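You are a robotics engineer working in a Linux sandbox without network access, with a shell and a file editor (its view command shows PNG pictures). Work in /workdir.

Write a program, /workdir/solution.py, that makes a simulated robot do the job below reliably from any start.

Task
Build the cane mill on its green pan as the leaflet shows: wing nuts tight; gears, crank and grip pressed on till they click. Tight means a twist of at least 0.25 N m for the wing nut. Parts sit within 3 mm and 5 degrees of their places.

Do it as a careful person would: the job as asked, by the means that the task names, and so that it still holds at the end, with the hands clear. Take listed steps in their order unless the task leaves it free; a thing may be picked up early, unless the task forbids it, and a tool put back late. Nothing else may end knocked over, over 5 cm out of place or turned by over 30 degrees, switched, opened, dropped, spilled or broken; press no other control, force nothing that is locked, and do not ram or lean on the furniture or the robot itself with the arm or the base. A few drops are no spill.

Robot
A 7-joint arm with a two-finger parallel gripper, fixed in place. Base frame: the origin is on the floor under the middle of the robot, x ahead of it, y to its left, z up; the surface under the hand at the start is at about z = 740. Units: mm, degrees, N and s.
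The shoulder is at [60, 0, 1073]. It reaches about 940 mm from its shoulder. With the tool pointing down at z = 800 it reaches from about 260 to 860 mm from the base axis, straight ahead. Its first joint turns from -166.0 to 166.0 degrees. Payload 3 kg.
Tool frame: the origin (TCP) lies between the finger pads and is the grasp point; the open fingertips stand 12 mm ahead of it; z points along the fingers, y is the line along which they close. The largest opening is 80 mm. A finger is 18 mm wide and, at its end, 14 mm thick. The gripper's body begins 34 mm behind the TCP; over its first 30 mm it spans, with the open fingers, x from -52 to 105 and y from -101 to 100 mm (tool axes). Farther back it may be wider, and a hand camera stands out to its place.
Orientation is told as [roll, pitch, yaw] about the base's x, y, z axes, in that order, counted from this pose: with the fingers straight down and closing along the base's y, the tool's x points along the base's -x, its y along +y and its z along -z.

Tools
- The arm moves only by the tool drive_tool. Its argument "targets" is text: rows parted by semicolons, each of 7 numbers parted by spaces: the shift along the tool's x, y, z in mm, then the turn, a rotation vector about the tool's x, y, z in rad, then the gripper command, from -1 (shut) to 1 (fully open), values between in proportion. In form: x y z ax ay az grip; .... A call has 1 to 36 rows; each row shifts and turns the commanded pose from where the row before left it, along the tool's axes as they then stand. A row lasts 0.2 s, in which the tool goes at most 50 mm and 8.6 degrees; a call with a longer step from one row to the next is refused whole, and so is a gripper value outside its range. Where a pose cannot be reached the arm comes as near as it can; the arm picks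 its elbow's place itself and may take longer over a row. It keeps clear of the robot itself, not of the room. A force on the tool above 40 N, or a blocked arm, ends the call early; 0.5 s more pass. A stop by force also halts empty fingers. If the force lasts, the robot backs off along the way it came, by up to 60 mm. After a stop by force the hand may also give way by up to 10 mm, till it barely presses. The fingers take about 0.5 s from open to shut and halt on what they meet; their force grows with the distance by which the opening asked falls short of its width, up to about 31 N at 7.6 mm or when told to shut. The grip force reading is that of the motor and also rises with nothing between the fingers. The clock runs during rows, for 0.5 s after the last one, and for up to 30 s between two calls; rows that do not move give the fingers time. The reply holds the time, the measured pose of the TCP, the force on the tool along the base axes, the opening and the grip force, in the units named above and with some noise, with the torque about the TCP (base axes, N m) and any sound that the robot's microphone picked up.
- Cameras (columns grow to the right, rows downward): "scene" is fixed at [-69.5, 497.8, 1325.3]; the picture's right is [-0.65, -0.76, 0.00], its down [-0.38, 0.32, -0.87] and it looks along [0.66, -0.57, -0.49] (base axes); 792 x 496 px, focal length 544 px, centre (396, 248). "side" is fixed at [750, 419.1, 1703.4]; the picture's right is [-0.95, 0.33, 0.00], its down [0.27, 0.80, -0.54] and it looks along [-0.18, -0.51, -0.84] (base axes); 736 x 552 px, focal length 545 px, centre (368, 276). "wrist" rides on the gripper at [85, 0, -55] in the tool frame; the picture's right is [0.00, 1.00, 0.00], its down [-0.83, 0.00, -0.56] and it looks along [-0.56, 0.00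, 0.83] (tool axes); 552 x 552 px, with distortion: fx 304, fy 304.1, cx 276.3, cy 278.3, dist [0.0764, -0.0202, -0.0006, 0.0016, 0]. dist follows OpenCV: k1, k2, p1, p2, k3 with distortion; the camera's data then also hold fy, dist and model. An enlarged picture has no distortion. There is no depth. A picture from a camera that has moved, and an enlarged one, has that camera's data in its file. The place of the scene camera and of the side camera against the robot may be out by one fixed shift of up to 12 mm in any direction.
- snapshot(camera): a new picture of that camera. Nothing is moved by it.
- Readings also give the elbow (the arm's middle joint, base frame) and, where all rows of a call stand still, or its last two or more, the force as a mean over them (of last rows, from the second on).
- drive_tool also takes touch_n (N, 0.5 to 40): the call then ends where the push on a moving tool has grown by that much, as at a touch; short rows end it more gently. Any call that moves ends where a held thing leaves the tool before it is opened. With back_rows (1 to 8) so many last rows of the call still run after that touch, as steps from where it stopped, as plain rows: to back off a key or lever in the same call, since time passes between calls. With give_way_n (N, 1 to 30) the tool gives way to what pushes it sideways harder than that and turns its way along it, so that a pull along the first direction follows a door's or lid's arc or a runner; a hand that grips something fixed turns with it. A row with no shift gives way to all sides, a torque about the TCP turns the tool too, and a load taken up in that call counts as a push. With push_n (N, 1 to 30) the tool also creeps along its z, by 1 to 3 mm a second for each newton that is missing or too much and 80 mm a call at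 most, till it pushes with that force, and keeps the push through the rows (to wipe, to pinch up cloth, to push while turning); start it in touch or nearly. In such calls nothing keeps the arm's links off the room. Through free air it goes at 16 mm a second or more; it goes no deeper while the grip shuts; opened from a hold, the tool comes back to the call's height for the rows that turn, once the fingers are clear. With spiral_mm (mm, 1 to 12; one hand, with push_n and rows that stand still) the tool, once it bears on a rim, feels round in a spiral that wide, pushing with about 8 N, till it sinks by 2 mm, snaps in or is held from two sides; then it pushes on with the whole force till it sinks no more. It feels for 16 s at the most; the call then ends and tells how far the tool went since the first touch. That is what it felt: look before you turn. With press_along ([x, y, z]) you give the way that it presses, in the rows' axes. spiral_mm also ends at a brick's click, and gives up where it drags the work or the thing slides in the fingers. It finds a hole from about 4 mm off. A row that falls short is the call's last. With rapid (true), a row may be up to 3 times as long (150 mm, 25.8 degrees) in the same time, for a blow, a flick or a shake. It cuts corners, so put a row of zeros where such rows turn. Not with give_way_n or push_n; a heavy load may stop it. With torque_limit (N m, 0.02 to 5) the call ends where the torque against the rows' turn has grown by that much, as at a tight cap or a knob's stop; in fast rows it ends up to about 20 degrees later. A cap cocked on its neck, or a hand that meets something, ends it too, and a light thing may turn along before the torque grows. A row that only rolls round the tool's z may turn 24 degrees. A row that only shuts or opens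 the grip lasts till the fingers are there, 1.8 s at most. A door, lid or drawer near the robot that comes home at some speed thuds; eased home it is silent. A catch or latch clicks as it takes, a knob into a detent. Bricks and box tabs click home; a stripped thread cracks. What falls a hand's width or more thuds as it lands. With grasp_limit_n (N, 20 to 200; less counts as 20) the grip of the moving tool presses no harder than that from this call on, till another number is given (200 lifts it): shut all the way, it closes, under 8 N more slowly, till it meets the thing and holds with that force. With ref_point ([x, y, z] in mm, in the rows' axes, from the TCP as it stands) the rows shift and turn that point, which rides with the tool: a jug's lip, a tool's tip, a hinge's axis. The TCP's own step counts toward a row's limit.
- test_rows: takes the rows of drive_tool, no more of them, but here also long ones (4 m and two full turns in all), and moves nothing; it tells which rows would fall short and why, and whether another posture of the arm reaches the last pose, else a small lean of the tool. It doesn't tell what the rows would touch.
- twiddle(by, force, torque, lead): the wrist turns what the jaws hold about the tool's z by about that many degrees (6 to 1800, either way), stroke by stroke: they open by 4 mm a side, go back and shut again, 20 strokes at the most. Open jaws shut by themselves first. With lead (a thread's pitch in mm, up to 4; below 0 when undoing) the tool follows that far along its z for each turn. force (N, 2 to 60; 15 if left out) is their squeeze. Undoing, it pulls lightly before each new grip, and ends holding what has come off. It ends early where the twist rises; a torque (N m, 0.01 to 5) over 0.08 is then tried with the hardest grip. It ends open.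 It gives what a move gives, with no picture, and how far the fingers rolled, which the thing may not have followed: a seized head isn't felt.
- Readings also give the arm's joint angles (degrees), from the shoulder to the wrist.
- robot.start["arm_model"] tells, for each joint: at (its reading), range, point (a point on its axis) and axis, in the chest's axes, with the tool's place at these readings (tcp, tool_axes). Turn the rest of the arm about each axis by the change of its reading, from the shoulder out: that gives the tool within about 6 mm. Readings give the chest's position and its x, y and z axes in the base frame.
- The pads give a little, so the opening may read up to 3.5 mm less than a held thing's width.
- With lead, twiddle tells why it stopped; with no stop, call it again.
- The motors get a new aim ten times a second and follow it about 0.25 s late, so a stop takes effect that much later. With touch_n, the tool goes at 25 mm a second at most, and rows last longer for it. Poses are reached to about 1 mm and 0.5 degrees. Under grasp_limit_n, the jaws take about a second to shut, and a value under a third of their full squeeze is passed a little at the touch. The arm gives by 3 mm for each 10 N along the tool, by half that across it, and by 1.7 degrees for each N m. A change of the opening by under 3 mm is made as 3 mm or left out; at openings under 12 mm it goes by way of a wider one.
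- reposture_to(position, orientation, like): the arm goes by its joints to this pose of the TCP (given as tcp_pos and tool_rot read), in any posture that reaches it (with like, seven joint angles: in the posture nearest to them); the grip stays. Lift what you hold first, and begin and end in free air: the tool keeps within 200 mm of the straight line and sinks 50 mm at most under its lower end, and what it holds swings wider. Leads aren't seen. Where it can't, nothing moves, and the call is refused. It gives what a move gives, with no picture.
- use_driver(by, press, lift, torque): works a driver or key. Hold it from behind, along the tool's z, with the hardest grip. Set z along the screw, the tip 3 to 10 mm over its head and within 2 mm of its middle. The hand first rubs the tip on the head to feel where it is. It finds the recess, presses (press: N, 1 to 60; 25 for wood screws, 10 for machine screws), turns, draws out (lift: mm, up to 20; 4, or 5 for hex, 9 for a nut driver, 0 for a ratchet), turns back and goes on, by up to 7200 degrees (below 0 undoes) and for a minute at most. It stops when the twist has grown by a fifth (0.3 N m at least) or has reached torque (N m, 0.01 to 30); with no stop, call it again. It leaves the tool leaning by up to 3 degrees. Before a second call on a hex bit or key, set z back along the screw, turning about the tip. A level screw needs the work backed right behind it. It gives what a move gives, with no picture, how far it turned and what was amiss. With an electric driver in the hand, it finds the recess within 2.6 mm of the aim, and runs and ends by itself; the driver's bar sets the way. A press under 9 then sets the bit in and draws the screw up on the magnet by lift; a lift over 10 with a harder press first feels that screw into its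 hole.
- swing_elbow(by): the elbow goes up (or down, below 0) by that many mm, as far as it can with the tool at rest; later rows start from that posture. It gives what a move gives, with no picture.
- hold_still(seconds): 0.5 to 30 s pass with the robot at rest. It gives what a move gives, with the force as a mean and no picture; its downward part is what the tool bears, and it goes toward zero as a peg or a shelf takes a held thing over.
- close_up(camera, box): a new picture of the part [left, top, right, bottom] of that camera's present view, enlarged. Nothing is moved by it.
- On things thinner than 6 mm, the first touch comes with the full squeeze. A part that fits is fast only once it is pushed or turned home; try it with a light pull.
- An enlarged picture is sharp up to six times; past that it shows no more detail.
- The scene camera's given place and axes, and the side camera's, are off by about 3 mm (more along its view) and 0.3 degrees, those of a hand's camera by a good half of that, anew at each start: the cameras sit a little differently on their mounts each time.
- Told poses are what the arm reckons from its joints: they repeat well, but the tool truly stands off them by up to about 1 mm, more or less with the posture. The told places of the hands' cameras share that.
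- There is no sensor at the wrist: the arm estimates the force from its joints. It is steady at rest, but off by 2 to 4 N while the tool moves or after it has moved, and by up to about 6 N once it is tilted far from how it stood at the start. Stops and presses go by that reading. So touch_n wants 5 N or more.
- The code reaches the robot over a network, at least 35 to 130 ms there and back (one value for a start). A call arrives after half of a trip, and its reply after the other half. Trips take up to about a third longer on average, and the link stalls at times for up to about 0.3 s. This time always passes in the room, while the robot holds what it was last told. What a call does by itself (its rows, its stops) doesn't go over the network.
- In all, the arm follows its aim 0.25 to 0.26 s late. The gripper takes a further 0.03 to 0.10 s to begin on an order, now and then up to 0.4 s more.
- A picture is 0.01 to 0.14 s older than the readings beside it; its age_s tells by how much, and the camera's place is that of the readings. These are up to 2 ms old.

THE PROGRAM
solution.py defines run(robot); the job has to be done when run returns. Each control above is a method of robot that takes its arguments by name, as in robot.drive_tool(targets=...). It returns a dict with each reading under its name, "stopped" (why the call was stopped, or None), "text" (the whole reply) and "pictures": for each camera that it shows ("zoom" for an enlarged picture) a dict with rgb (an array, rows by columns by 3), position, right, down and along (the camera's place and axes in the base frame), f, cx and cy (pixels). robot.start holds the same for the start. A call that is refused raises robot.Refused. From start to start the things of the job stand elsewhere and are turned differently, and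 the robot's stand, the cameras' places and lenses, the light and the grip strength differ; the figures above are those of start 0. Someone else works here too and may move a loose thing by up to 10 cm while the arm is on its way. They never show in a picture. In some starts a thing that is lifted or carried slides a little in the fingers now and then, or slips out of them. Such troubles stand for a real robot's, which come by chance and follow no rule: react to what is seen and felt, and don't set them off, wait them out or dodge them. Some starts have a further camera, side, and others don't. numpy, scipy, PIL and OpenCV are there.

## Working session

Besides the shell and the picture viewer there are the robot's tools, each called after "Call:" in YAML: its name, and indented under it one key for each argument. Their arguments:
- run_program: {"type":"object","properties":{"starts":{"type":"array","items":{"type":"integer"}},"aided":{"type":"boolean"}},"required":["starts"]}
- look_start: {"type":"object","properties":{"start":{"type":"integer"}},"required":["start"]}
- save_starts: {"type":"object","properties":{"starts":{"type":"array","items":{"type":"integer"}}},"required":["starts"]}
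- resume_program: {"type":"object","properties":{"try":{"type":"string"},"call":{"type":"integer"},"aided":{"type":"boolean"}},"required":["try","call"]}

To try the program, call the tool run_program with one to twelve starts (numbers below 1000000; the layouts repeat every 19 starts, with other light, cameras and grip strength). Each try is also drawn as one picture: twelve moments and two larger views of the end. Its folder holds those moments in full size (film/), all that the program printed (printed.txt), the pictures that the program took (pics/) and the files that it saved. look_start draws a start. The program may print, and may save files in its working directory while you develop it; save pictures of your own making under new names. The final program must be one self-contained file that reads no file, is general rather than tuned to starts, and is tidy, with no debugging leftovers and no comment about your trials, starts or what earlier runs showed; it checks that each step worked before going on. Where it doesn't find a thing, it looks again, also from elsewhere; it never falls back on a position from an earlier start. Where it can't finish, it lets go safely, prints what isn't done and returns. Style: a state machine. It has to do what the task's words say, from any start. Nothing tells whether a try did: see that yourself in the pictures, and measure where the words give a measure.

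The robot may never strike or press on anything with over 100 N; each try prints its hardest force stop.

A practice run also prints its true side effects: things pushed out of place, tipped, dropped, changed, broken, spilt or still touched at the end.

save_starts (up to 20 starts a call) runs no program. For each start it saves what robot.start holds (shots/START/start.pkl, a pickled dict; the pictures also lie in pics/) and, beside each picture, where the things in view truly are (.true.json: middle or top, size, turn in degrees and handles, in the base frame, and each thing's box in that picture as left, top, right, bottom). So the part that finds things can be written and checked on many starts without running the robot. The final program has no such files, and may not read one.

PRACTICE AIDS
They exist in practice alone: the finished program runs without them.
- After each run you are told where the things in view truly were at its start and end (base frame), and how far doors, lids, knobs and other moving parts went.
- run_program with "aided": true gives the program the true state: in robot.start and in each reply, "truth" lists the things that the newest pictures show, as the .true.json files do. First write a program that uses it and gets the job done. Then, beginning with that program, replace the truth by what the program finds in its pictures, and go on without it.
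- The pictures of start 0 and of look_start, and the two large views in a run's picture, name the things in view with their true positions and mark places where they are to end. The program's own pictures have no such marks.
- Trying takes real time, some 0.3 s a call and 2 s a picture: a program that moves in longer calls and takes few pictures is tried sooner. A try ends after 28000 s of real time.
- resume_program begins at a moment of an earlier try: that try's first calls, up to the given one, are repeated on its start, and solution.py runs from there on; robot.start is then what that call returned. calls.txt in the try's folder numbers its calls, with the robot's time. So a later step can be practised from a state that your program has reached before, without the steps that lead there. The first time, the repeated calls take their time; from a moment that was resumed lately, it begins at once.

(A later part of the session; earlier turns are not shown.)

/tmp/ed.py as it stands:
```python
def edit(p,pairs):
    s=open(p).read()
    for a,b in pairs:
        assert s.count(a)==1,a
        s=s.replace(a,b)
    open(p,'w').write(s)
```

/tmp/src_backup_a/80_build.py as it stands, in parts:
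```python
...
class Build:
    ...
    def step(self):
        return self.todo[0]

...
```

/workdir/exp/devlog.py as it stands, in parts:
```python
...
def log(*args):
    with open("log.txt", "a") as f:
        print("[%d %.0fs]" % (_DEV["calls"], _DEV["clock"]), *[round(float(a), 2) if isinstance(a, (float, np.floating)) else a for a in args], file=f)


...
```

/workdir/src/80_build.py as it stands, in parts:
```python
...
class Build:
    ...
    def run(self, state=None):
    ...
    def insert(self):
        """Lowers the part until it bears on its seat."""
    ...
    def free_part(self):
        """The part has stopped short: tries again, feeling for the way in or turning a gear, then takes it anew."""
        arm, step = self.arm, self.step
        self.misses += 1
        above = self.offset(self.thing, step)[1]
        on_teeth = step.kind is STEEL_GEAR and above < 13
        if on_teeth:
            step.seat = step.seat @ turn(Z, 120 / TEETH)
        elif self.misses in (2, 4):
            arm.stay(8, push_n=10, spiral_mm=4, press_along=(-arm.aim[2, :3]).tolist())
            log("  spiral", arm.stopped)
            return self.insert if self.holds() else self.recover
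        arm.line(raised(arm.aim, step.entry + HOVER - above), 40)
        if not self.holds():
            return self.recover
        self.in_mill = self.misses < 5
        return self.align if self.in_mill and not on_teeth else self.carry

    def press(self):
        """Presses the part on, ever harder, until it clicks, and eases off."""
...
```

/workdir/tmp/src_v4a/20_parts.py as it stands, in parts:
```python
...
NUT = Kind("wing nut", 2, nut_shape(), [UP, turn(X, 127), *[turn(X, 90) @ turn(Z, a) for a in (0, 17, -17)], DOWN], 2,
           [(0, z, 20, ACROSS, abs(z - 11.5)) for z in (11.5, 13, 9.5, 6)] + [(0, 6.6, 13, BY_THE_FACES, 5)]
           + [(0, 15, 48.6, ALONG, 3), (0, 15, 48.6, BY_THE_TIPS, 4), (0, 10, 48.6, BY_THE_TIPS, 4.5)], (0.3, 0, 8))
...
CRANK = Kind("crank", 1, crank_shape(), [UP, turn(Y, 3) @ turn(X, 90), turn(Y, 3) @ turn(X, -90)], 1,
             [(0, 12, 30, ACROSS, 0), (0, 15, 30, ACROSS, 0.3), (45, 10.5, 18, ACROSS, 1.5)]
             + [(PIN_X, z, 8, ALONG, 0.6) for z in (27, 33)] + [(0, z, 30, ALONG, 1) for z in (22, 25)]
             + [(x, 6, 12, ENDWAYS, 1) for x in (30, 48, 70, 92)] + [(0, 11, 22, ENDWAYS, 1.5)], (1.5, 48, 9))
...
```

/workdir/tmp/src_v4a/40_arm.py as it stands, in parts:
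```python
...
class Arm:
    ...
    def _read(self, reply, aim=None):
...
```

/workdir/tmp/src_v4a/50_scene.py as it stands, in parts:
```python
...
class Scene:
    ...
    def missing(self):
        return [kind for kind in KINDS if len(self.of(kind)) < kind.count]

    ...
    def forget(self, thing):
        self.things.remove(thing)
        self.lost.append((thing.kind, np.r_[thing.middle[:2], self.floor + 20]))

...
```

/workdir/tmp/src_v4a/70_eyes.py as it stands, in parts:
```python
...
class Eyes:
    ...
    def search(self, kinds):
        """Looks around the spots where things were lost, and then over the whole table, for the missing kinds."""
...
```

```bash
cd /workdir; ls runs/060_start230/states | sed -n 1,400p | awk '{printf "%s ", $0} END {print ""}' | cut -c1-6000 | tr ' ' '\n' | awk -F_ '$1>=330 && $1<=470' | tr '\n' ' '; echo; grep -n "STATE\|LOST" runs/060_start230/log.txt | grep -i "wing\|LOST" | head -60; sed -n 400,430p runs/059_start230/calls.txt | cut -c1-160; cat runs/059_start230/printed.txt | head -30; cat exp/devlog.py | head -80
```

```text
0334_grasp.pkl 0338_lift.pkl 0340_carry.pkl 0343_align.pkl 0347_insert.pkl 0349_release.pkl 0351_check.pkl 0352_thread.pkl 0428_check.pkl 0429_begin_step.pkl 0429_choose.pkl 0429_locate_seat.pkl 0434_approach.pkl 0438_grasp.pkl 0442_lift.pkl 0444_carry.pkl 0451_align.pkl 0455_insert.pkl 0457_free_part.pkl 0458_align.pkl 0462_insert.pkl 0464_release.pkl 0466_check.pkl 0467_thread.pkl 
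78:[97 149s]   LOST stopped in row 8: the held thing left the tool; the commanded pose is now the measured one 0.0 [795.5 300.4 857.7]
288:[323 486s] STATE locate_seat wing nut
289:[323 486s] STATE choose wing nut
292:[328 491s] STATE approach wing nut
295:[334 501s] STATE grasp wing nut
298:[338 507s] STATE lift wing nut
300:[340 509s] STATE carry wing nut
302:[343 513s] STATE align wing nut
305:[347 516s] STATE insert wing nut
308:[349 518s] STATE release wing nut
309:[351 523s] STATE check wing nut
312:[352 523s] STATE thread wing nut
326:[428 638s] STATE check wing nut
329:[429 638s] STATE begin_step wing nut
330:[429 638s] STATE locate_seat wing nut
331:[429 638s] STATE choose wing nut
335:[434 644s] STATE approach wing nut
338:[438 650s] STATE grasp wing nut
341:[442 656s] STATE lift wing nut
343:[444 658s] STATE carry wing nut
347:[451 671s] STATE align wing nut
350:[455 674s] STATE insert wing nut
353:[457 676s] STATE free_part wing nut
354:[458 677s] STATE align wing nut
357:[462 680s] STATE insert wing nut
360:[464 682s] STATE release wing nut
361:[466 685s] STATE check wing nut
364:[467 685s] STATE thread wing nut
378:[543 806s] STATE check wing nut
381:[544 806s] STATE begin_step wing nut
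400 622.0 s drive_tool
401 623.2 s reposture_to
402 624.4 s drive_tool
403 624.5 s close_up
404 624.8 s close_up
405 629.4 s drive_tool
406 630.5 s reposture_to
407 631.5 s drive_tool
408 631.5 s close_up
409 632.7 s drive_tool
410 635.1 s drive_tool
411 636.5 s drive_tool
412 637.5 s drive_tool
413 639.5 s drive_tool
414 639.6 s close_up
415 659.9 s drive_tool
416 662.5 s drive_tool
417 663.7 s drive_tool
418 666.1 s drive_tool
419 666.2 s close_up
420 666.8 s close_up
421 668.5 s close_up
422 671.8 s drive_tool
423 671.9 s close_up
424 672.1 s close_up
425 686.7 s drive_tool
426 686.8 s close_up
427 686.9 s close_up
428 690.7 s drive_tool
429 692.7 s drive_tool
430 692.8 s close_up
The wing nut slipped from the fingers.
Looking again for: wing nut
The crank slipped from the fingers.
Looking again for: crank
Looking again for: wing nut
Looking again for: wing nut
Looking again for: wing nut
Looking again for: wing nut
The wing nut slipped from the fingers.
Looking again for: wing nut
Looking again for: wing nut
Looking again for: wing nut
Not done: wing nut, brass gear, steel gear, steel gear, crank, grip


import pickle as _pickle, time as _time
np.set_printoptions(precision=1, suppress=True, linewidth=200)
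_DEV = {"calls": 0, "clock": 0.0, "truth": None}


def log(*args):
    with open("log.txt", "a") as f:
        print("[%d %.0fs]" % (_DEV["calls"], _DEV["clock"]), *[round(float(a), 2) if isinstance(a, (float, np.floating)) else a for a in args], file=f)


class Counted:
    def __init__(self, robot):
        self._robot, self.start, self.Refused = robot, robot.start, robot.Refused

    def __getattr__(self, name):
        def call(**kw):
            _DEV["calls"] += 1
            try:
                r = getattr(self._robot, name)(**kw)
            except self.Refused as e:
                _DEV["calls"] -= 1
                log("REFUSED", name, str(e)[:200], np.round(kw.get("position", [])), np.round(kw.get("like", [])))
                raise
            _DEV["clock"] = r.get("clock", _DEV["clock"])
            _DEV["truth"] = r.get("truth", _DEV["truth"])
            if name == "close_up" and "truth" in r:
                with open("truth.pkl", "ab") as f:
                    _pickle.dump((_DEV["calls"], r["truth"]), f)
            with open("replies.txt", "a") as f:
                print("==", _DEV["calls"], name, {k: v for k, v in kw.items() if k != "targets"}, len(kw.get("targets", "").split(";")), "\n", r["text"], file=f)
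            return r
        return call


def checkpoint(b, state):
    import os
    os.makedirs("states", exist_ok=True)
    ix = {id(t): i for i, t in enumerate(b.scene.things)}
    skip = ("arm", "scene", "planner", "eyes", "steps", "thing", "move", "step", "errand", "quarry")
    d = dict(state=state.__name__, things=[(t.kind.name, {k: v for k, v in vars(t).items() if k not in ("kind", "shape", "picture")}) for t in b.scene.things],
             scene={k: v for k, v in vars(b.scene).items() if k not in ("things", "held", "lost")}, held=ix.get(id(b.scene.held)),
             lost=[(k.name, p) for k, p in b.scene.lost], thing=ix.get(id(b.thing)), errand=ix.get(id(b.errand)), quarry=ix.get(id(b.quarry)), step=b.steps.index(b.step) if b.step else None,
             steps=[(ix.get(id(s.thing)), s.tries, s.detours, s.seat) for s in b.steps], move=tuple(b.move) if b.move else None,
             build={k: v for k, v in vars(b).items() if k not in skip}, tint=b.eyes.tint, calls=_DEV["calls"],
             arm={k: v for k, v in vars(b.arm).items() if k not in ("robot", "kinematics", "lens", "reply")},
             reply={k: v for k, v in b.arm.reply.items() if k != "pictures"},
             lens={**b.arm.lens, "rgb": np.zeros((b.arm.lens["rgb"].shape[0], 1, 3), np.uint8)}, kin=vars(b.arm.kinematics))
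    _pickle.dump(d, open("states/%04d_%s.pkl" % (_DEV["calls"], state.__name__), "wb"))
    if _DEV.get("stop") == state.__name__:
        raise _Stop


class _Stop(Exception):
    pass


def restore(robot, d):
    kinds = {k.name: k for k in KINDS + [LEAFLET]}
    arm = Arm.__new__(Arm); vars(arm).update(d["arm"]); arm.robot, arm.lens, arm.reply = robot, d["lens"], d["reply"]
    arm.kinematics = Kinematics.__new__(Kinematics); vars(arm.kinematics).update(d["kin"])
    real = globals()["Arm"]; globals()["Arm"] = lambda robot: arm
    b = Build(robot); globals()["Arm"] = real
    for name, v in d["things"]:
        t = Thing(kinds[name], v["pose"]); vars(t).update(v); b.scene.things.append(t)
    vars(b.scene).update(d["scene"]); vars(b).update(d["build"]); b.eyes.tint = d["tint"]
    thing = lambda i: None if i is None else b.scene.things[i]
    b.scene.held, b.thing, b.scene.lost = thing(d["held"]), thing(d["thing"]), [(kinds[k], p) for k, p in d.get("lost", [])]
    for s, v in zip(b.steps, d.get("steps", [])):
        s.thing, s.tries, s.detours, s.seat = thing(v[0]), *v[1:]
    b.steps = b.steps[:len(d.get("steps", b.steps))]
    b.errand, b.quarry = thing(d.get("errand")), thing(d.get("quarry"))
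    b.step = b.steps[d["step"]] if d.get("step") is not None else next(iter(b.to_do), None)
    m = d["move"]
    b.move = None if not m else Move(*m) if len(m) > 4 else Move(m[0], m[1], m[3], m[2], m[2])
    _DEV["calls"] = d["calls"]
    return b, getattr(b, d["state"], None)
```

```bash
cd /workdir; cat > /tmp/x230.py <<'P'


def experiment(b, s):
    b.arm._read(b.arm.robot.start)
    b.arm.asked = b.arm.opening
    for t in list(b.scene.things):
        if t.kind in (NUT, CRANK):
            b.scene.forget(t)
    b.scene.lost.append((NUT, np.array([722.0, 77, 750])))
    b.eyes.search([NUT, CRANK])
    log("things", [(t.kind.name, t.middle) for t in b.scene.things if t.kind in (NUT, CRANK)], b.scene.lost)
    b.run(b.choose)
P
./resume.sh runs/060_start230/states/0323_choose.pkl /tmp/x230.py; grep -n "def forget" -A8 src/50_scene.py; sed -n '/def search/,/^    def [a-z_]*(self[^)]*):$/p' src/70_eyes.py | head -70
```

```text
54:    def forget(self, thing):
55-        self.things.remove(thing)
56-        self.lost.append((thing.kind, np.r_[thing.middle[:2], self.floor + 20]))
57-
58-    @property
59-    def mill(self):
60-        return self.of(BASE)[0].pose
61-
62-    def support(self, point):
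    def search(self, kinds):
        """Looks around the spots where things were lost, and then over the whole table, for the missing kinds."""
        scene, ahead = self.scene, heading(self.scene.mill[:, 1])

        def missing():
            return [kind for kind in scene.missing() if kind in kinds]

        while scene.lost:
            kind, spot = scene.lost.pop()
            if kind in scene.missing() and self.view(spot, 420):
                self.scan()
                self.settle_doubts()
                if scene.near_mill(spot):
                    self.rummage(spot, [kind])
        for azimuths, radius, pitch in (((0, -44, 44, -22, 22), 380, 12), ((-70, 70, -35, 35, 0), 420, 30)):
            for azimuth in azimuths:
                if missing() and self.station(ahead + azimuth, radius, 470, pitch):
                    self.scan()
            self.settle_doubts()
        for holder in scene.of(BOARD) + scene.of(RACK) + scene.of(BASE):
            self.rummage(holder.middle, kinds)

    def find_base(self):
```

Call:
resume_program:
  try: "059_start230"
  call: 422
  aided: true

```text
start 230: the program ran to its end; ended at 2528 s after 1200 calls; force stops 0; side effects: none; picture: runs/062_start230/film.png
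truly, at the start (base frame, mm): side roller middle [575.0, 561.0, 810.0], turned -66.0 degrees; side roller middle [757.0, 240.0, 767.0], turned -93.0 degrees; drive roller middle [796.0, 302.0, 822.0], turned 164.0 degrees; spacer sleeve middle [562.0, 425.0, 796.0], turned -90.0 degrees; spacer sleeve middle [562.0, 345.0, 796.0], turned -90.0 degrees; mill bridge middle [651.0, -479.0, 750.0], turned 62.0 degrees; juice strainer middle [448.0, 428.0, 756.0], turned 46.0 degrees; wing nut middle [691.0, 129.0, 751.0], turned 3.0 degrees; wing nut middle [730.0, 78.0, 751.0], turned -133.0 degrees; brass gear middle [447.0, -222.0, 754.0], turned 90.0 degrees; steel gear middle [356.0, -414.0, 752.0], turned 147.0 degrees; steel gear middle [386.0, -35.0, 752.0], turned -129.0 degrees; mill crank middle [707.0, -61.0, 752.0], turned 68.0 degrees; crank grip middle [636.0, -192.0, 754.0], turned -106.0 degrees; cane mill leaflet middle [891.0, 15.0, 873.0], turned -90.0 degrees; roller rack middle [635.0, 311.0, 749.0], turned -91.0 degrees
truly, at the end (base frame, mm): side roller middle [582.0, -56.0, 852.0], turned 29.0 degrees; side roller middle [582.0, 56.0, 852.0], turned 147.0 degrees; drive roller middle [582.0, 0.0, 865.0], turned -31.0 degrees; spacer sleeve middle [582.0, -125.0, 828.0], turned 73.0 degrees; spacer sleeve middle [582.0, 125.0, 828.0], turned 72.0 degrees; mill bridge middle [582.0, 0.0, 886.0], turned -90.0 degrees; juice strainer middle [510.0, 0.0, 786.0], turned 3.0 degrees; wing nut middle [582.0, 125.0, 907.0], turned -27.0 degrees; wing nut middle [411.0, 320.0, 751.0], turned -46.0 degrees; brass gear middle [447.0, -222.0, 754.0], turned 90.0 degrees; steel gear middle [356.0, -414.0, 752.0], turned 147.0 degrees; steel gear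 middle [386.0, -35.0, 752.0], turned -129.0 degrees; mill crank middle [707.0, -61.0, 752.0], turned 68.0 degrees; crank grip middle [636.0, -192.0, 754.0], turned -106.0 degrees
The wing nut slipped from the fingers.
Looking again for: wing nut
Not done: wing nut, wing nut, brass gear, steel gear, steel gear, crank, grip
```

```bash
cd /workdir; ls runs | tail -3; cut -c1-200 runs/062_start230/log.txt | grep -v "^\[.*\]   stroke" | head -220
```

```text
060_start230
061_start223
062_start230
[326 674s]   recognise crank 1.27 0.8 [707. -63. 752.] 1.0
[327 674s]   recognise wing nut 0.24 0.23 [ 650. -104.  750.] 0.95
[328 674s]   recognise wing nut 1.2 0.72 [723.  76. 750.] 1.0
[328 674s]   doubt 5 [652.4 -92.4 754.9]
[331 680s]   recognise wing nut 0.18 0.18 [ 647. -107.  751.] 0.77
[338 689s]   recognise wing nut 0.22 0.22 [ 651. -102.  750.] 0.99
[339 689s]   recognise wing nut 0.5 0.29 [473. 161. 750.] 0.29
[339 689s]   doubt 5 [463.9 170.2 754.9]
[341 694s]   doubt 5 [653.  -92.7 754.9]
[346 699s]   recognise wing nut 0.17 0.16 [ 648. -106.  751.] 0.79
[353 708s]   recognise wing nut 0.23 0.23 [ 650. -106.  750.] 0.9
[353 708s]   doubt 5 [651.4 -89.9 754.9]
[356 712s]   recognise wing nut 0.17 0.17 [ 648. -108.  751.] 0.78
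[361 720s]   posture True [ 17.7  27.3   8.1  82.9 -34.3  86.9 -57.5] [ 25.5  27.3  -2.   82.8 -30.   85.6 -59.9] (np.float64(0.47092521310160973), 0.36770454212686715)
[363 721s]   stray 5 [650.  -92.4 754.9]
[367 726s]   stray 5 [673.3 363.4 754.9]
[370 732s]   posture True [  7.4  39.   17.8  85.6  -7.2  57.8 -94.7] [  20.9   37.5    0.6   85.7    5.4   57.6 -101.6] (np.float64(0.41478366511512954), 0.0)
[374 736s]   puzzled wing nut 0.0 [665.9 338.4 723.7] 101.56 3 [667.7 342.3 724.8]
[376 742s]   stray 5 [683.6 260.8 764.6]
[382 750s]   puzzled wing nut 0.23 [673.  260.9 755.2] 44.57 3 [674.6 262.  754.1]
[382 750s]   stray 5 [701.4 -81.  760.4]
[383 755s]   posture True [ 21.8  18.4 -23.3 120.6 -44.1  32.5 -83.4] [  2.6  17.3  -3.1 119.5 -51.9  36.6 -79.2] (np.float64(0.8196414438965253), 0.18778855078802034)
[386 759s]   posture True [ -22.8   37.7   11.6   85.1   -3.7   61.1 -131.7] [ -13.9   37.3    0.4   84.6    3.9   61.6 -135.6] (np.float64(0.5204654689569508), 0.3457473357513886)
[389 764s]   posture True [   0.3   33.3    7.9   96.4  -34.9   51.4 -182. ] [   9.5   33.1   -3.1   96.8  -27.5   49.1 -186. ] (np.float64(0.5611726689678449), 0.1474554588197774)
[393 767s]   puzzled wing nut 0.29 [709.9 -66.5 774.5] 55.35 3 [704.8 -66.8 775.1]
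[396 780s]   posture True [ 11.4 -22.1  -9.8 129.5  -3.3  84.4   3.5] [  0.  -21.9   0.  129.6   0.   84.2   0. ] (np.float64(1.0887911086048223), 0.20336089329622595)
[399 784s]   posture True [-21.2 -20.7 -24.7 126.4  -8.4  84.7   2.1] [-49.3 -18.5   0.  126.6  -1.1  83.9  -5. ] (np.float64(0.6227752729046407), 0.00287710968402217)
[402 790s]   posture True [ -0.2 -26.4  42.3 126.1  15.8  86.6  -9.5] [ 49.3 -18.5  -0.  126.6   1.1  83.9   5.1] (np.float64(1.1343905838069193), 0.20336089329622561)
[405 795s]   posture True [ 12.5 -25.5 -32.  128.6 -11.9  85.5   8.6] [-24.9 -21.    0.  128.8  -0.6  84.1  -2.8] (np.float64(0.7075296819553374), 0.20002069330879152)
[408 800s]   posture True [ -0.3 -22.8  21.8 128.7   7.8  84.9  -4.4] [ 25.  -21.   -0.  128.8   0.6  84.1   2.8] (np.float64(0.6078049646740682), 0.15320395034355028)
[411 806s]   posture True [-26.1   0.8 -50.  108.3  -2.4 100.9  -6.3] [-75.7   0.7  -0.1 108.2  -2.9 101.   -5.5] (np.float64(0.8440791503939862), 0.3323850716713074)
[414 814s]   posture True [ 46.8   0.8  29.  108.1   2.8 101.2   6. ] [ 75.7   0.7   0.1 108.2   2.9 101.    5.6] (np.float64(1.0746657407776052), 0.139401769819545)
[417 822s]   posture True [-11.5  -5.1 -26.2 114.4  -3.3 100.1  -1.9] [-38.7  -4.6   0.  114.4  -1.9 100.1  -3.5] (np.float64(1.6150101362982479), 0.17570259767352653)
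[420 828s]   posture True [  5.8  -5.3  31.9 114.3   3.4 100.4   1.7] [ 38.8  -4.6  -0.  114.4   1.9 100.1   3.6] (np.float64(0.5648891992253814), 0.479580712482108)
[423 832s]   posture True [ 14.5  -6.8 -14.  116.6  -0.9 100.1   1.2] [  0.   -6.7   0.  116.8   0.   99.9   0. ] (np.float64(0.5873466323542561), 0.28226562200820915)
[428 839s]   posture True [ 42.3  10.4  11.6 113.9  -8.7  55.8  88.8] [ 53.5  10.2  -0.2 114.2  -6.   55.2  86.8] (np.float64(1.0136025739390402), 0.3115155606883056)
[433 847s]   posture True [ 27.8  25.3 -14.7  88.6  39.5  80.6  62.3] [14.3 24.7  2.1 89.1 32.9 77.5 65.8] (np.float64(0.44513025620767394), 0.22360677504512733)
[435 848s]   stray 5 [671.2 318.4 754.9]
[440 857s]   posture True [ 11.2  21.4  12.5 114.3  -2.4  40.9 -35.5] [ 22.9  20.9   0.4 114.4   4.4  40.8 -40. ] (np.float64(0.21761915089067937), 0.14142134726242694)
[444 860s]   stray 5 [589.8 118.4 911.8]
[450 867s]   puzzled wing nut 0.3 [579.6 120.2 931.7] 62.46 3 [579.9 118.5 934.3]
[451 874s]   posture True [ 23.9   9.7  20.  116.5 -10.1  53.3  79.6] [ 43.4   9.3  -0.1 116.3  -6.   53.2  76.7] (np.float64(1.1736869049265442), 0.23765305521386162)
[454 879s]   posture True [  5.6  15.8 -15.4  87.5  16.  109.2  20.3] [ -7.8  15.4   0.3  87.5  12.9 108.6  23.2] (np.float64(0.49149623840797824), 0.25079232199998824)
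[456 880s]   stray 5 [646.3 -59.  754.9]
[462 888s]   stray 5 [597.  116.2 908.5]
[463 890s]   posture True [  8.7  12.2 -11.2 100.   30.3  88.6  50.8] [ -2.1  11.9   0.7 100.4  28.4  87.4  52.3] (np.float64(0.39535150867839836), 0.2236067750451294)
[466 894s]   posture True [ 12.7  -5.7  11.1 124.1  -4.3  61.   85.8] [ 24.   -5.6   0.1 124.   -5.7  61.2  86.9] (np.float64(0.5174834029745974), 0.14142134726242694)
[470 898s]   puzzled wing nut 0.33 [581.2 118.5 920.6] 104.15 3 [585.9 121.8 922.2]
[472 903s] things [('crank', array([706.9, -63.1, 752.3])), ('wing nut', array([722.7,  76.1, 749.8]))] []
[472 903s] STATE choose wing nut
[474 907s]   confirm wing nut 0.81 0 [-0.1  0.1 -0.2] 0.16
[476 907s]   recognise wing nut 0.92 0.5 [815. 220. 750.] 0.39
[477 907s]   recognise wing nut 0.39 0.27 [668. 285. 751.] 0.41
[477 907s]   move 11.69 True grasp at [-1.3  4.8 10. ] w 48.6 tilt [2.] at [722.6  76.2 749.5]
[477 907s] STATE approach wing nut
[480 932s]   confirm wing nut 0.82 0 [-0.5  0.3 -0.2] 0.43
[480 932s] STATE grasp wing nut
[483 937s]   at grasp None [ 0.2 -0.2 -0.6] [-1.3 -1.   2.3]
[484 938s]   width 45.5 48.6 30.4 [-1.5 -1.   2.7]
[484 938s] STATE lift wing nut
[485 940s] STATE recover wing nut
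[485 940s]   LOST stopped in row 8: the held thing left the tool; the commanded pose is now the measured one 0.0 [722.5  76.2 782.7]
[487 944s] STATE search wing nut
[488 947s]   posture True [ 2.5 22.2 -9.9 89.3 38.7 77.  71.3] [-7.3 21.8  2.1 89.7 34.4 75.  73.5] (np.float64(0.7179953607401636), 0.09999999999999973)
[491 948s]   recognise wing nut 1.28 0.82 [730.  77. 751.] 1.0
[492 948s]   recognise wing nut 0.56 0.22 [665. 367. 750.] 0.45
[492 948s]   doubt 5 [675.5 297.9 754.9]
[495 954s]   recognise wing nut 0.22 0.22 [635.  36. 750.] 0.32
[495 954s]   doubt 5 [675.8 354.9 754.9]
[497 957s]   doubt 5 [806.1 224.5 754.9]
[502 967s]   posture True [-21.2 -20.5 -24.7 126.5  -8.3  84.7   2.1] [-49.3 -18.5   0.  126.6  -1.1  83.9  -5. ] (np.float64(0.9579128635277215), 0.2233554306819256)
[505 974s]   posture True [ -0.6 -26.3  42.5 126.   16.   86.7  -9.6] [ 49.3 -18.5  -0.  126.6   1.1  83.9   5.1] (np.float64(0.6567099105017378), 0.22103715529894727)
[508 980s]   posture True [ 12.9 -25.4 -32.4 128.5 -11.8  85.8   8.5] [-24.9 -21.    0.  128.8  -0.6  84.1  -2.8] (np.float64(0.8686718834418466), 0.2862824705179157)
[511 985s]   posture True [ -0.4 -22.8  22.1 128.6   7.7  84.9  -4.5] [ 25.  -21.   -0.  128.8   0.6  84.1   2.8] (np.float64(0.5884954083791906), 0.18675953698238237)
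[513 986s]   doubt 5 [319.6 557.3 754.9]
[514 990s]   posture True [42.1 35.2 15.  88.2 19.4 78.6 48.3] [52.2 34.2  2.2 88.2 26.2 80.1 44.5] (np.float64(0.9632152672744759), 0.2870481312748132)
[517 998s]   posture True [-23.8   1.2 -52.4 108.   -2.3 101.2  -6.5] [-75.7   0.7  -0.1 108.2  -2.9 101.   -5.5] (np.float64(1.1097237296150382), 0.22477172498614312)
[520 1007s]   posture True [ 30.7   0.9  45.5 108.3   2.4 100.8   6. ] [ 75.7   0.7   0.1 108.2   2.9 101.    5.6] (np.float64(0.37899087289392336), 0.20212830316904642)
[523 1014s]   posture True [-24.6  -4.6 -13.8 114.4  -2.5 100.3  -3. ] [-38.7  -4.6   0.  114.4  -1.9 100.1  -3.5] (np.float64(0.7679386173503784), 0.33183106813805835)
[526 1019s]   posture True [  4.5  -5.5  33.1 114.5   3.6 100.2   1.2] [ 38.8  -4.6  -0.  114.4   1.9 100.1   3.6] (np.float64(0.46790250577868864), 0.20145396419687192)
[537 1035s]   posture True [ 26.1  25.3 -12.5  88.5  38.6  80.3  63.1] [14.3 24.7  2.1 89.1 32.9 77.5 65.8] (np.float64(0.5140629066007978), 0.2986886190696044)
[539 1036s]   stray 5 [671.8 318.1 755. ]
[544 1046s]   posture True [ 11.   21.   12.2 114.9  -2.   40.6 -36.4] [ 22.5  20.6   0.4 114.8   4.4  40.7 -40.5] (np.float64(0.8261025540076723), 0.10000000000001315)
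[548 1049s]   stray 5 [589.7 118.4 911.9]
[551 1054s]   posture True [ 15.4 -13.3 -10.1 132.7   1.9  57.5 -55.4] [  4.7 -13.1   0.  132.7   4.9  57.6 -57.8] (np.float64(0.48493325813818305), 0.2484115868921427)
[554 1058s]   posture True [  1.6 -15.5  19.8 134.3   1.6  57.3  50.3] [ 22.6 -14.6   0.  134.4  -4.7  57.3  55.1] (np.float64(0.9400208744410719), 0.2518956774128187)
[556 1060s]   puzzled wing nut 0.38 [581.7 124.8 918.8] 56.38 3 [576.9 124.3 926.4]
[557 1066s]   posture True [ 30.7   9.5  13.  116.2  -8.7  53.5  78.6] [ 43.4   9.3  -0.1 116.3  -6.   53.2  76.7] (np.float64(0.4375570687294737), 0.09999999999999698)
[560 1070s]   posture True [  4.7  15.8 -14.4  87.4  15.8 109.3  20.5] [ -7.8  15.4   0.3  87.5  12.9 108.6  23.2] (np.float64(0.313146430321057), 0.28168268682014086)
[562 1071s]   stray 5 [647.2 -57.8 754.9]
[568 1078s]   stray 5 [596.2 116.4 908.7]
[569 1081s]   posture True [  8.4  12.1 -10.8 100.2  30.3  88.6  51. ] [ -2.   11.7   0.7 100.6  28.4  87.4  52.3] (np.float64(0.3564240687559257), 0.22360677504512672)
[572 1084s]   posture True [ 13.2  -5.6  10.6 124.   -4.2  61.   85.7] [ 24.1  -5.5   0.1 123.9  -5.7  61.2  86.9] (np.float64(0.4030724564155591), 0.33420188812630847)
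[575 1089s]   posture True [ 27.8 -19.9 -16.5 136.9  -5.   57.4 -15.6] [ 10.1 -19.   -0.1 136.8   2.   57.4 -21.1] (np.float64(0.5377115450089415), 0.2236067750451299)
[577 1090s]   puzzled wing nut 0.35 [585.9 122.5 917.3] 27.98 3 [587.9 121.5 917.8]
[578 1096s]   posture True [  0.1 -37.8 -13.2 151.4  -5.5  61.9 -38.2] [-14.6 -36.8   0.  151.4   4.   61.9 -46.3] (np.float64(0.47573212436420037), 0.0999999999999998)
[580 1097s]   stray 5 [774.6 -86.8 751.7]
[583 1103s]   posture True [ -25.9   44.6   15.7   75.9   -7.1   62.2 -101.2] [ -15.1   43.3    0.6   76.2    5.    61.9 -107.1] (np.float64(0.4406810381913527), 0.3112922252785511)
[585 1104s] missing ['wing nut']
[585 1104s] STATE choose wing nut
[586 1108s]   posture True [  -5.    31.3    9.4  117.1  -30.9   11.3 -148.9] [  10.1   30.6   -3.6  118.7   -5.6    8.9 -167.4] (np.float64(0.27656078561843184), 0.3081396018514523)
[588 1109s]   confirm wing nut 0.81 0 [ 0.2  0.1 -0.1] 0.24
[589 1109s]   move 0.83 True grasp at [ 0.   0.  14.5] w 20.0 tilt [0.1] at [730.6  77.5 751. ]
[589 1109s] STATE approach wing nut
[591 1117s]   posture True [ 27.8  35.4 -24.7  96.8  17.7  51.9 -41.1] [  6.6  32.6  -0.   97.4  -0.1  50.1 -30.5] (np.float64(0.4710186659316925), 0.20703820730769998)
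[595 1121s]   confirm wing nut 0.78 0 [ 0.3  0.1 -0.1] 0.15
[595 1121s] STATE grasp wing nut
[598 1126s]   at grasp None [-0.  -0.4 -0.4] [-1.9 -1.4  2.5]
[599 1127s]   width 19.0 20.0 29.7 [-1.9 -1.4  2.6]
[599 1127s] STATE lift wing nut
[601 1129s]   held 0.86 [ 0.5 -0.2  0.2] [0.  0.2 0.2]
[601 1129s] STATE carry wing nut
[603 1149s]   posture True [ 23.7   7.2 -10.3 128.5   1.7  44.2  85.8] [ 13.5   7.2   0.  128.5  -0.   44.1  87.3] (np.float64(0.6620236772041147), 0.25588609419258096)
[604 1150s]   carried True True tilt [0.2] 19.0 None
[604 1150s] STATE align wing nut
[605 1150s]   held 0.84 [ 0.  -0.  -0.1] [-0.  -0.  -0.1]
[608 1153s]   hover [-0.3 -1.9  0.5] [-0.5  0.3 -0.2]
[608 1153s] STATE insert wing nut
[610 1154s]   held 0.84 [ 0. -0.  0.] [-0.   0.  -0.1]
[610 1154s]   inserted stopped in row 5:  1.19 19.59 0.11 [-2.3 -1.6  0.6] [-0.  -0.1 -0. ] []
[610 1154s] STATE free_part wing nut
[611 1156s] STATE align wing nut
[612 1156s]   held 0.84 [0.1 0.  0. ] [ 0.  -0.   0.1]
[615 1159s]   hover [-1.9 -1.7  1.9] [ 0.4  0.4 -0. ]
[615 1159s] STATE insert wing nut
[617 1160s]   held 0.85 [-0. -0. -0.] [-0.  -0.  -0.2]
[617 1160s]   inserted stopped in row 5:  1.41 19.71 0.17 [-1.2 -2.7  3.5] [0.3 0.  0. ] []
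[617 1160s] STATE free_part wing nut
[618 1169s]   spiral stopped in row 8: it sank and bears again, or is held from two sides; the commanded pose is now the measured one
[618 1169s] STATE insert wing nut
[620 1170s]   held 0.85 [ 0. -0. -0.] [-0.  -0.1  0.1]
[620 1170s]   inserted stopped in row 3:  0.84 16.91 0.78 [-0.5 -2.8  0.5] [ 0.1 -0.   0.2] []
[620 1170s] STATE free_part wing nut
[621 1172s] STATE align wing nut
[622 1172s]   held 0.84 [-0.1  0.1 -0.1] [-0. -0.  0.]
[625 1174s]   hover [ 0.  -1.   1.8] [ 0.5 -0.3 -0.1]
[625 1174s] STATE insert wing nut
[627 1176s]   held 0.84 [-0.  -0.1 -0. ] [-0.   0.1 -0. ]
[627 1176s]   inserted stopped in row 5:  0.53 19.53 0.27 [ 0.  -1.6  2.9] [ 0.1  0.2 -0. ] []
[627 1176s] STATE free_part wing nut
[628 1193s]   spiral None
[628 1193s] STATE insert wing nut
[630 1194s]   held 0.86 [-0.1  0.   0.1] [ 0.  -1.2 -0. ]
[630 1194s]   inserted stopped in row 3:  0.39 18.35 1.21 [ 0.2 -3.3  4.6] [-0.   0.1 -0.1] []
[630 1194s] STATE free_part wing nut
[631 1196s] STATE carry wing nut
[632 1200s]   posture True [ 27.   -1.6  15.4 139.8   0.5  42.9  -2.6] [ 42.5  -1.6   0.  139.9   0.2  43.1  -2.6] (np.float64(0.881594406042945), 0.3283577925752565)
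[634 1203s]   posture True [ 31.2  24.    9.2 139.8 -11.3  17.9   5.6] [ 42.4  23.5   0.1 139.8   0.3  17.9  -2.7] (np.float64(0.5994339045922036), 0.41306955548234375)
[635 1204s]   carried True False tilt [1.6] 19.0 None
[635 1204s] STATE set_down wing nut
[636 1204s]   held 0.83 [0.3 0.1 0.5] [ 0.  -0.3  0.3]
[638 1207s]   set down stopped in row 6:  0.06 [-2.1 -0.9  0.6]
[638 1207s] STATE leave wing nut
[640 1209s] STATE watch wing nut
[642 1211s]   confirm wing nut 0.88 0 [-0.6 -1.2 -0.1] 0.38
[642 1211s]   watched True 0 0.0 [0.08594935497558874]
[642 1211s] STATE choose wing nut
[644 1212s]   confirm wing nut 0.87 0 [ 0.2  0.1 -0.2] 0.25
[645 1212s]   move 0.73 True grasp at [ 0.   0.  14.5] w 20.0 tilt [0.1] at [409.6 319.2 750.8]
[645 1212s] STATE approach wing nut
[648 1215s]   confirm wing nut 0.82 0 [-0.   0.  -0.2] 0.1
[648 1215s] STATE grasp wing nut
[651 1220s]   at grasp None [ 0.8 -0.5 -0.4] [-1.3 -3.   1.7]
[652 1221s]   width 19.0 20.0 30.1 [-1.  -3.2  1.6]
[652 1221s] STATE lift wing nut
[654 1223s]   held 0.83 [1.1 0.  0.5] [-0.2  0.1  0.6]
[654 1223s] STATE carry wing nut
[655 1227s]   posture True [ 51.2  28.1 -22.5 132.2  26.8  23.2  80.3] [ 22.9  25.6   2.2 133.   -2.8  21.2 101.5] (np.float64(0.968589864032429), 0.3539569901954314)
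[658 1231s]   carried True True tilt [0.2] 19.0 None
[658 1231s] STATE align wing nut
[659 1231s]   held 0.86 [ 0.1 -0.1  0.1] [ 0.  -0.1  0.7]
[662 1234s]   hover [-0.9 -0.8  1.9] [-0.4  0.2 -0.1]
[662 1234s] STATE insert wing nut
[664 1235s]   held 0.86 [ 0.   0.1 -0.2] [ 0. -0. -0.]
[664 1235s]   inserted stopped in row 4:  0.72 20.06 0.18 [-1.  -1.1  3.6] [ 0.   0.1 -0. ] []
[664 1235s] STATE free_part wing nut
[665 1237s] STATE align wing nut
[666 1237s]   held 0.86 [-0.   0.   0.1] [0.  0.2 0.1]
[669 1240s]   hover [-1.  -2.9  0.5] [-0.  -0.1  0.1]
[669 1240s] STATE insert wing nut
[671 1241s]   held 0.87 [-0.  0. -0.] [-0.   0.1 -0.1]
[671 1241s]   inserted stopped in row 5:  0.17 20.19 0.07 [-2.2 -1.6  1.8] [ 0.1 -0.1 -0.1] []
[671 1241s] STATE free_part wing nut
[672 1258s]   spiral None
[672 1258s] STATE insert wing nut
[674 1260s]   held 0.85 [-0.1 -0.2  0.1] [ 0.1  0.7 -1.1]
[674 1260s]   inserted stopped in row 3:  2.37 18.51 1.33 [-3.7 -0.6  3.6] [-0.1 -0.1 -0.1] []
[674 1260s] STATE free_part wing nut
[675 1261s] STATE align wing nut
[676 1261s]   held 0.83 [0.1 0.  0. ] [0.  0.1 0.1]
[679 1264s]   hover [-1.1 -1.6  1.1] [-0.4  0.8  0.1]
[679 1264s] STATE insert wing nut
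[681 1265s]   held 0.86 [ 0.  -0.1  0.1] [ 0.1 -0.1 -0.1]
[681 1265s]   inserted stopped in row 4:  1.7 20.41 0.18 [-2.3 -1.1  1.5] [-0.  -0.1  0.1] []
[681 1265s] STATE free_part wing nut
[682 1276s]   spiral stopped in row 8: it sank and bears again, or is held from two sides; the commanded pose is now the measured one
[682 1276s] STATE insert wing nut
[684 1277s]   held 0.86 [-0.   0.2 -0. ] [-0.1  0.1  0.2]
[684 1277s]   inserted stopped in row 3:  1.3 18.28 0.32 [-2.5 -1.9  3.1] [0.1 0.  0. ] []
[684 1277s] STATE free_part wing nut
[685 1278s] STATE carry wing nut
[687 1287s]   posture True [  23.1   -1.7   19.3  139.8    0.6   42.5 -182.6] [  42.5   -1.6   -0.   139.7   -0.2   42.8 -182.2] (np.float64(0.5008170468612727), 0.27823703370039443)
[689 1290s]   posture True [  28.1   24.4   11.7  139.3  -16.2   18.3 -170.6] [  42.6   23.7   -0.1  139.7   -0.4   17.6 -182. ] (np.float64(0.31136510166433523), 0.10582896178738903)
[690 1291s]   carried True False tilt [1.] 19.0 None
[690 1291s] STATE set_down wing nut
[691 1291s]   held 0.8 [-0.   0.  -0.1] [0.1 0.1 0.1]
[693 1295s]   set down stopped in row 5:  -0.64 [-0.5 -0.7  2.3]
[693 1295s] STATE leave wing nut
[695 1297s] STATE watch wing nut
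[696 1301s]   posture True [ 84.5  22.1 -29.  129.5 -25.9  49.8 -43.5] [ 57.8  19.5  -2.2 128.6 -37.3  54.5 -36.2] (np.float64(0.7759662856892126), 0.5532996004879558)
[698 1302s]   confirm wing nut 0.85 0 [ 1.1  0.8 -0.2] 0.14
[698 1302s]   watched True 0 0.0 [0.1365525475741974]
[698 1302s] STATE choose wing nut
[700 1304s]   confirm wing nut 0.86 0 [ 0.2 -0.3 -0.2] 0.18
[701 1304s]   move 0.76 True grasp at [ 0.   0.  14.5] w 20.0 tilt [0.3] at [411.3 320.6 750.8]
[701 1304s] STATE approach wing nut
[702 1308s]   posture True [  16.9   17.4   22.9  141.4  -16.9   23.4 -170.9] [  42.2   15.7    0.1  141.9    0.6   22.3 -183.4] (np.float64(0.7130475385763594), 0.29135109043777563)
[705 1310s]   confirm wing nut 0.86 0 [-1.3 -0.2 -0.2] 0.67
[705 1310s] STATE grasp wing nut
[708 1315s]   at grasp None [-0.4  0.5 -0.4] [-1.9 -2.7  2.9]
```

View /workdir/runs/062_start230/film.png

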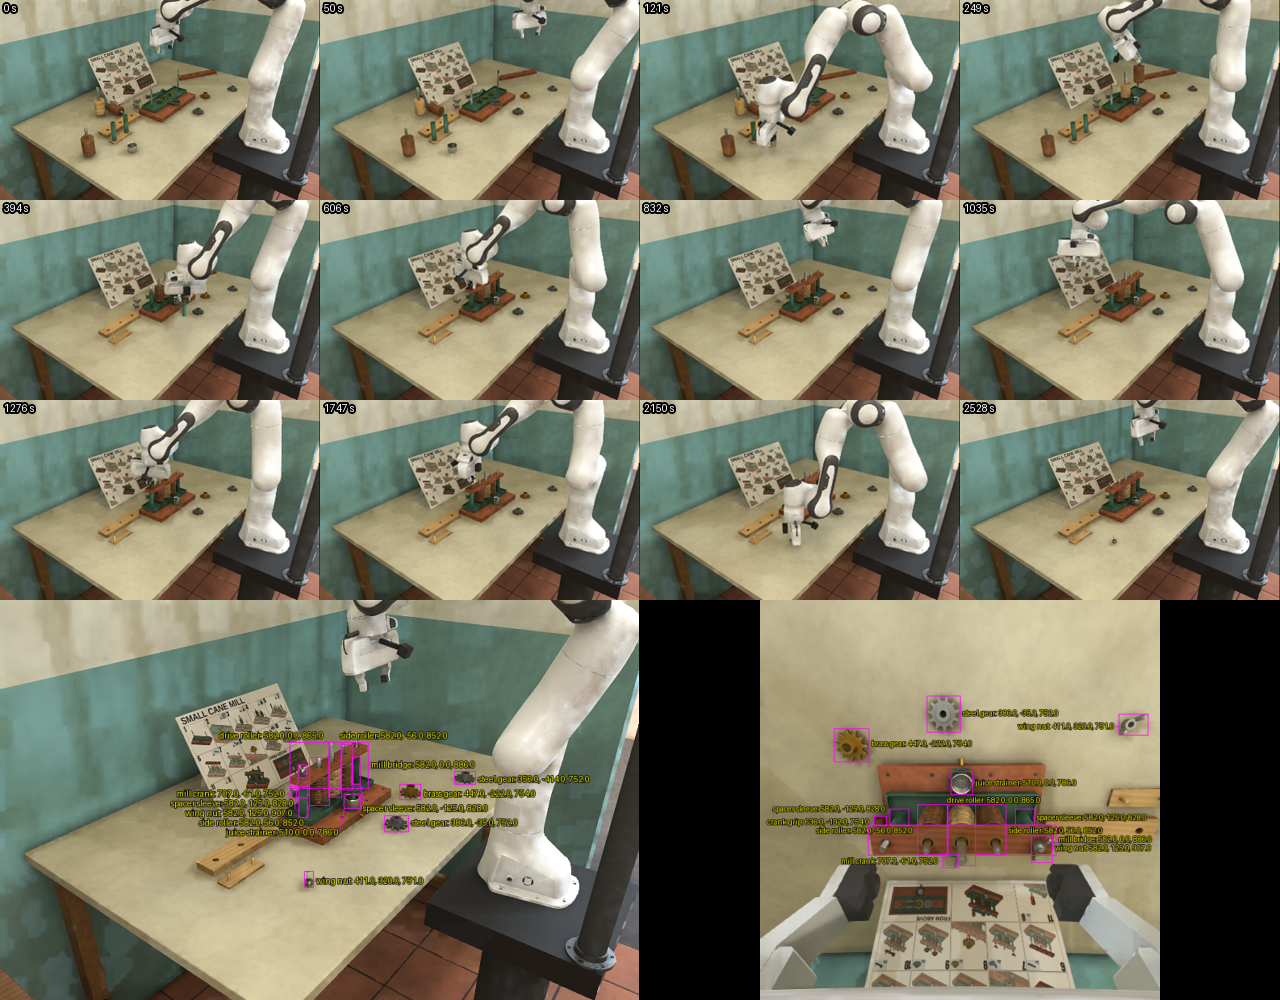

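```bash
cd /workdir && python3 - <<'P'
import sys; sys.path.insert(0,'/tmp')
from ed import edit
edit('src/80_build.py',[("""        self.in_mill = self.misses < 5
""","""        self.in_mill = self.misses < 5
        if not self.in_mill and step.kind in self.scene.missing():
            self.scene.lost.append((step.kind, self.place[:3, 3]))
"""),
('''        """The part has stopped short: tries again, feeling for the way in or turning a gear, then takes it anew."""
''','''        """The part has stopped short: tries again, feeling for the way in or turning a gear, then takes it anew.

        If one of its kind is missing, that one may have fallen into the place, and is to be looked for there.
        """
''')])
P
sed -n 1,87p src/50_scene.py; sed -n '/def inspect/,/def scan/p' src/70_eyes.py | head -120; ./resume.sh runs/060_start230/states/0323_choose.pkl /tmp/x230.py
```

```text
# ---------------------------------------------------------------- what stands where

class Thing:
    def __init__(self, kind, T):
        self.kind, self.shape, self.pose = kind, kind.shape, T
        self.fitted = kind in (BASE, LEAFLET)
        self.picture, self.clear = None, False

    @property
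    def middle(self):
        return carry(self.pose, self.shape.middle)

    @property
    def corners(self):
        return carry(self.pose, self.shape.corners)

    @property
    def marks(self):
        """A few points spread over the thing."""
        skin = self.shape.skin(max(4, self.shape.radius // 5))
        return carry(self.pose, skin[::len(skin) // 40 + 1])


class Scene:
    """The things found so far, the one in the hand, the table, and the spots where things were lost from sight."""

    def __init__(self):
        self.clear()

    def clear(self):
        self.things, self.held, self.in_hand, self.lost = [], None, None, []
        self.floor, self.table = TABLE_Z, np.zeros((0, 1, 2), np.float32)

    def of(self, kind):
        return [t for t in self.things if t.kind is kind]

    def loose(self, kind):
        return [t for t in self.of(kind) if not t.fitted]

    def missing(self):
        return [kind for kind in KINDS if len(self.of(kind)) < kind.count]

    def unexplained(self, colour, spot):
        """Whether a thing of the colour is missing, and no known thing is at the spot."""
        alike = [t for t in self.things if t.kind.colour == colour and not t.fitted]
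        return (any(kind.colour == colour for kind in self.missing())
                and all(t.shape.distance(carry(inverse(t.pose), spot[None]))[0] > 8 for t in alike))

    def near_mill(self, point):
        return BASE.shape.distance(carry(inverse(self.mill), np.r_[point[:2], self.floor + 20][None]))[0] < 60

    def forget(self, thing):
        self.things.remove(thing)
        self.lost.append((thing.kind, np.r_[thing.middle[:2], self.floor + 20]))

    @property
    def mill(self):
        return self.of(BASE)[0].pose

    def support(self, point):
        """Height of the table, or of the peg board, under the point."""
        on_board = any(board.shape.solids[0].distance(carry(inverse(board.pose), point) * (1, 1, 0) + Z) < 0
                       for board in self.of(BOARD))
        return self.floor + BOARD_HEIGHT * on_board

    def cloud(self, skip, fine=True):
        """Points on everything but the skipped thing and the one in the hand."""
        spacing = {True: 4, False: 12}[fine]
        skins = [carry(t.pose, t.shape.skin(max(spacing, t.shape.radius // 25)))
                 for t in self.things if t is not skip and t is not self.held]
        points = np.vstack(skins + [np.zeros((0, 3))])
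        return points[points[:, 2] > self.floor + 3]

    def in_the_way(self, picture, skip=None):
        """The shapes that may hide something in the picture."""
        shapes = [(t.shape, t.pose) for t in self.things if t is not skip
                  and (t.middle - picture.eye) @ picture.camera[:3, 2] > 0]
        return shapes + [(hand_shape(round(picture.opening)), picture.tool)]

    def extend_table(self, points):
        self.table = cv2.convexHull(np.vstack([self.table, points[:, None, :2].astype(np.float32)]))

    def on_table(self, point):
        """How far inside the table's edge the point is."""
        return cv2.pointPolygonTest(self.table, (float(point[0]), float(point[1])), True)
    def inspect(self, thing, slack=AS_SEEN):
        """Confirms the thing from a good viewpoint, or else from a second one."""
        looks = []
        for _ in range(2):
            if self.view(thing.marks, 170 + thing.shape.radius, unlike=looks, skip=thing):
                if self.confirm(thing, slack):
                    return True
                looks.append((self.arm.tool @ self.arm.mount)[:3, 2])
        return False

    def check_held(self):
        """Measures how the held thing sits in the fingers; tells how well its edges agree."""
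        scene, tool = self.scene, self.arm.tool
        thing = scene.held
        thing.pose = T = tool @ scene.in_hand
        picture = self.arm.photo(np.vstack([thing.corners, thing.corners - 10 * Z]))
        pads, closing = carry(tool, PAD_MIDDLE * Z), tool[:3, 1]
        across = unit(np.cross(closing, T[:3, 2] + 0.05 * tool[:3, 2]))
        axes = np.column_stack([across, closing, np.cross(across, closing)])

        def fitted(guess, reaches):
            return self.fit(thing.shape, guess, [picture], IN_FINGERS, reaches, thing, pivot=pads, axes=axes)

        def fitted_near(T, changes):
            rough = [fitted(pose(at=axes @ (x, 0, z)) @ about(pads, turn(closing, droop)) @ T @ turn(Z, spin), (2.5,))
                     for x, z, droop, spin in itertools.product(*changes)]
            return [fitted(guess, (2, 1.2)) for guess, _ in sorted(rough, key=lambda f: -f[1])[:6]]

        def shown(T):
            return len(Trace(picture, thing.shape, T, 1, scene.in_the_way(picture, thing)).index)

        def merit(found):
            T, edges = found
            slid = np.linalg.norm(carry(T @ inverse(thing.pose), pads) - pads)
            surprise = (gap(T, thing.pose)[1] + slid) / math.sqrt(thing.kind.weight)
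            return edges * min(1, shown(T) / expected) - 0.0015 * surprise

        expected = 0.6 * shown(T) + 1
        T, edges = fitted(T, (4, 2.5, 1.2))
        spins = (0, 11, -11) if thing.kind.fold == TEETH else (0,)
        for enough, *changes in ((0.8, (-4, 0, 4), (-5, 0, 5), range(-18, 19, 6), spins),
                                 (0.66, (-8, 0, 8), range(-24, 25, 8), range(-100, 101, 10), (0,)),
                                 (0.8, (-2, 0, 2), (-2, 0, 2), range(-6, 7, 3), (0,))):
            if edges < enough:
                found = max(fitted_near(T, changes), key=merit)
                T, edges = found if merit(found) > merit((T, edges)) + 0.02 else (T, edges)
        log("  held", edges, carry(T, thing.shape.middle) - thing.middle, unscrew(inverse(thing.pose) @ T)[3:] * 57.3)
        if edges > 0.35:
            thing.pose, scene.in_hand = T, inverse(tool) @ T
        return edges

    def held_as_before(self):
        """Whether the held thing has stayed about where it was in the fingers."""
        scene, before = self.scene, self.scene.in_hand
        self.check_held()
        moved = carry(scene.in_hand, scene.held.shape.box) - carry(before, scene.held.shape.box)
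        log("  swung", np.linalg.norm(moved, axis=1).max())
        return np.linalg.norm(moved, axis=1).max() < TRAVEL_ROOM / 2
```

Call:
resume_program:
  try: "059_start230"
  call: 422
  aided: true

```text
start 230: the program ran to its end; ended at 1610 s after 596 calls; force stops 0; side effects: none; picture: runs/063_start230/film.png
truly, at the start (base frame, mm): side roller middle [575.0, 561.0, 810.0], turned -66.0 degrees; side roller middle [757.0, 240.0, 767.0], turned -93.0 degrees; drive roller middle [796.0, 302.0, 822.0], turned 164.0 degrees; spacer sleeve middle [562.0, 425.0, 796.0], turned -90.0 degrees; spacer sleeve middle [562.0, 345.0, 796.0], turned -90.0 degrees; mill bridge middle [651.0, -479.0, 750.0], turned 62.0 degrees; juice strainer middle [448.0, 428.0, 756.0], turned 46.0 degrees; wing nut middle [691.0, 129.0, 751.0], turned 3.0 degrees; wing nut middle [730.0, 78.0, 751.0], turned -133.0 degrees; brass gear middle [447.0, -222.0, 754.0], turned 90.0 degrees; steel gear middle [356.0, -414.0, 752.0], turned 147.0 degrees; steel gear middle [386.0, -35.0, 752.0], turned -129.0 degrees; mill crank middle [707.0, -61.0, 752.0], turned 68.0 degrees; crank grip middle [636.0, -192.0, 754.0], turned -106.0 degrees; cane mill leaflet middle [891.0, 15.0, 873.0], turned -90.0 degrees; roller rack middle [635.0, 311.0, 749.0], turned -91.0 degrees
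truly, at the end (base frame, mm): side roller middle [582.0, -56.0, 852.0], turned 30.0 degrees; side roller middle [582.0, 56.0, 852.0], turned 147.0 degrees; drive roller middle [582.0, -1.0, 865.0], turned -32.0 degrees; spacer sleeve middle [582.0, -125.0, 828.0], turned 73.0 degrees; spacer sleeve middle [582.0, 125.0, 828.0], turned 72.0 degrees; mill bridge middle [582.0, 0.0, 886.0], turned -90.0 degrees; juice strainer middle [510.0, 0.0, 786.0], turned 3.0 degrees; wing nut middle [582.0, 125.0, 907.0], turned -41.0 degrees; wing nut middle [582.0, -125.0, 907.0], turned -20.0 degrees; brass gear middle [581.0, -1.0, 911.0], turned 171.0 degrees; steel gear middle [583.0, 56.0, 910.0], turned 39.0 degrees; steel gear middle [582.0, -56.0, 910.0], turned 172.0 degrees; mill crank middle [581.0, -55.0, 947.0], turned -90.0 degrees; crank grip middle [581.0, -112.0, 966.0], turned -3.0 degrees
The wing nut slipped from the fingers.
Looking again for: wing nut, wing nut
Done.
```

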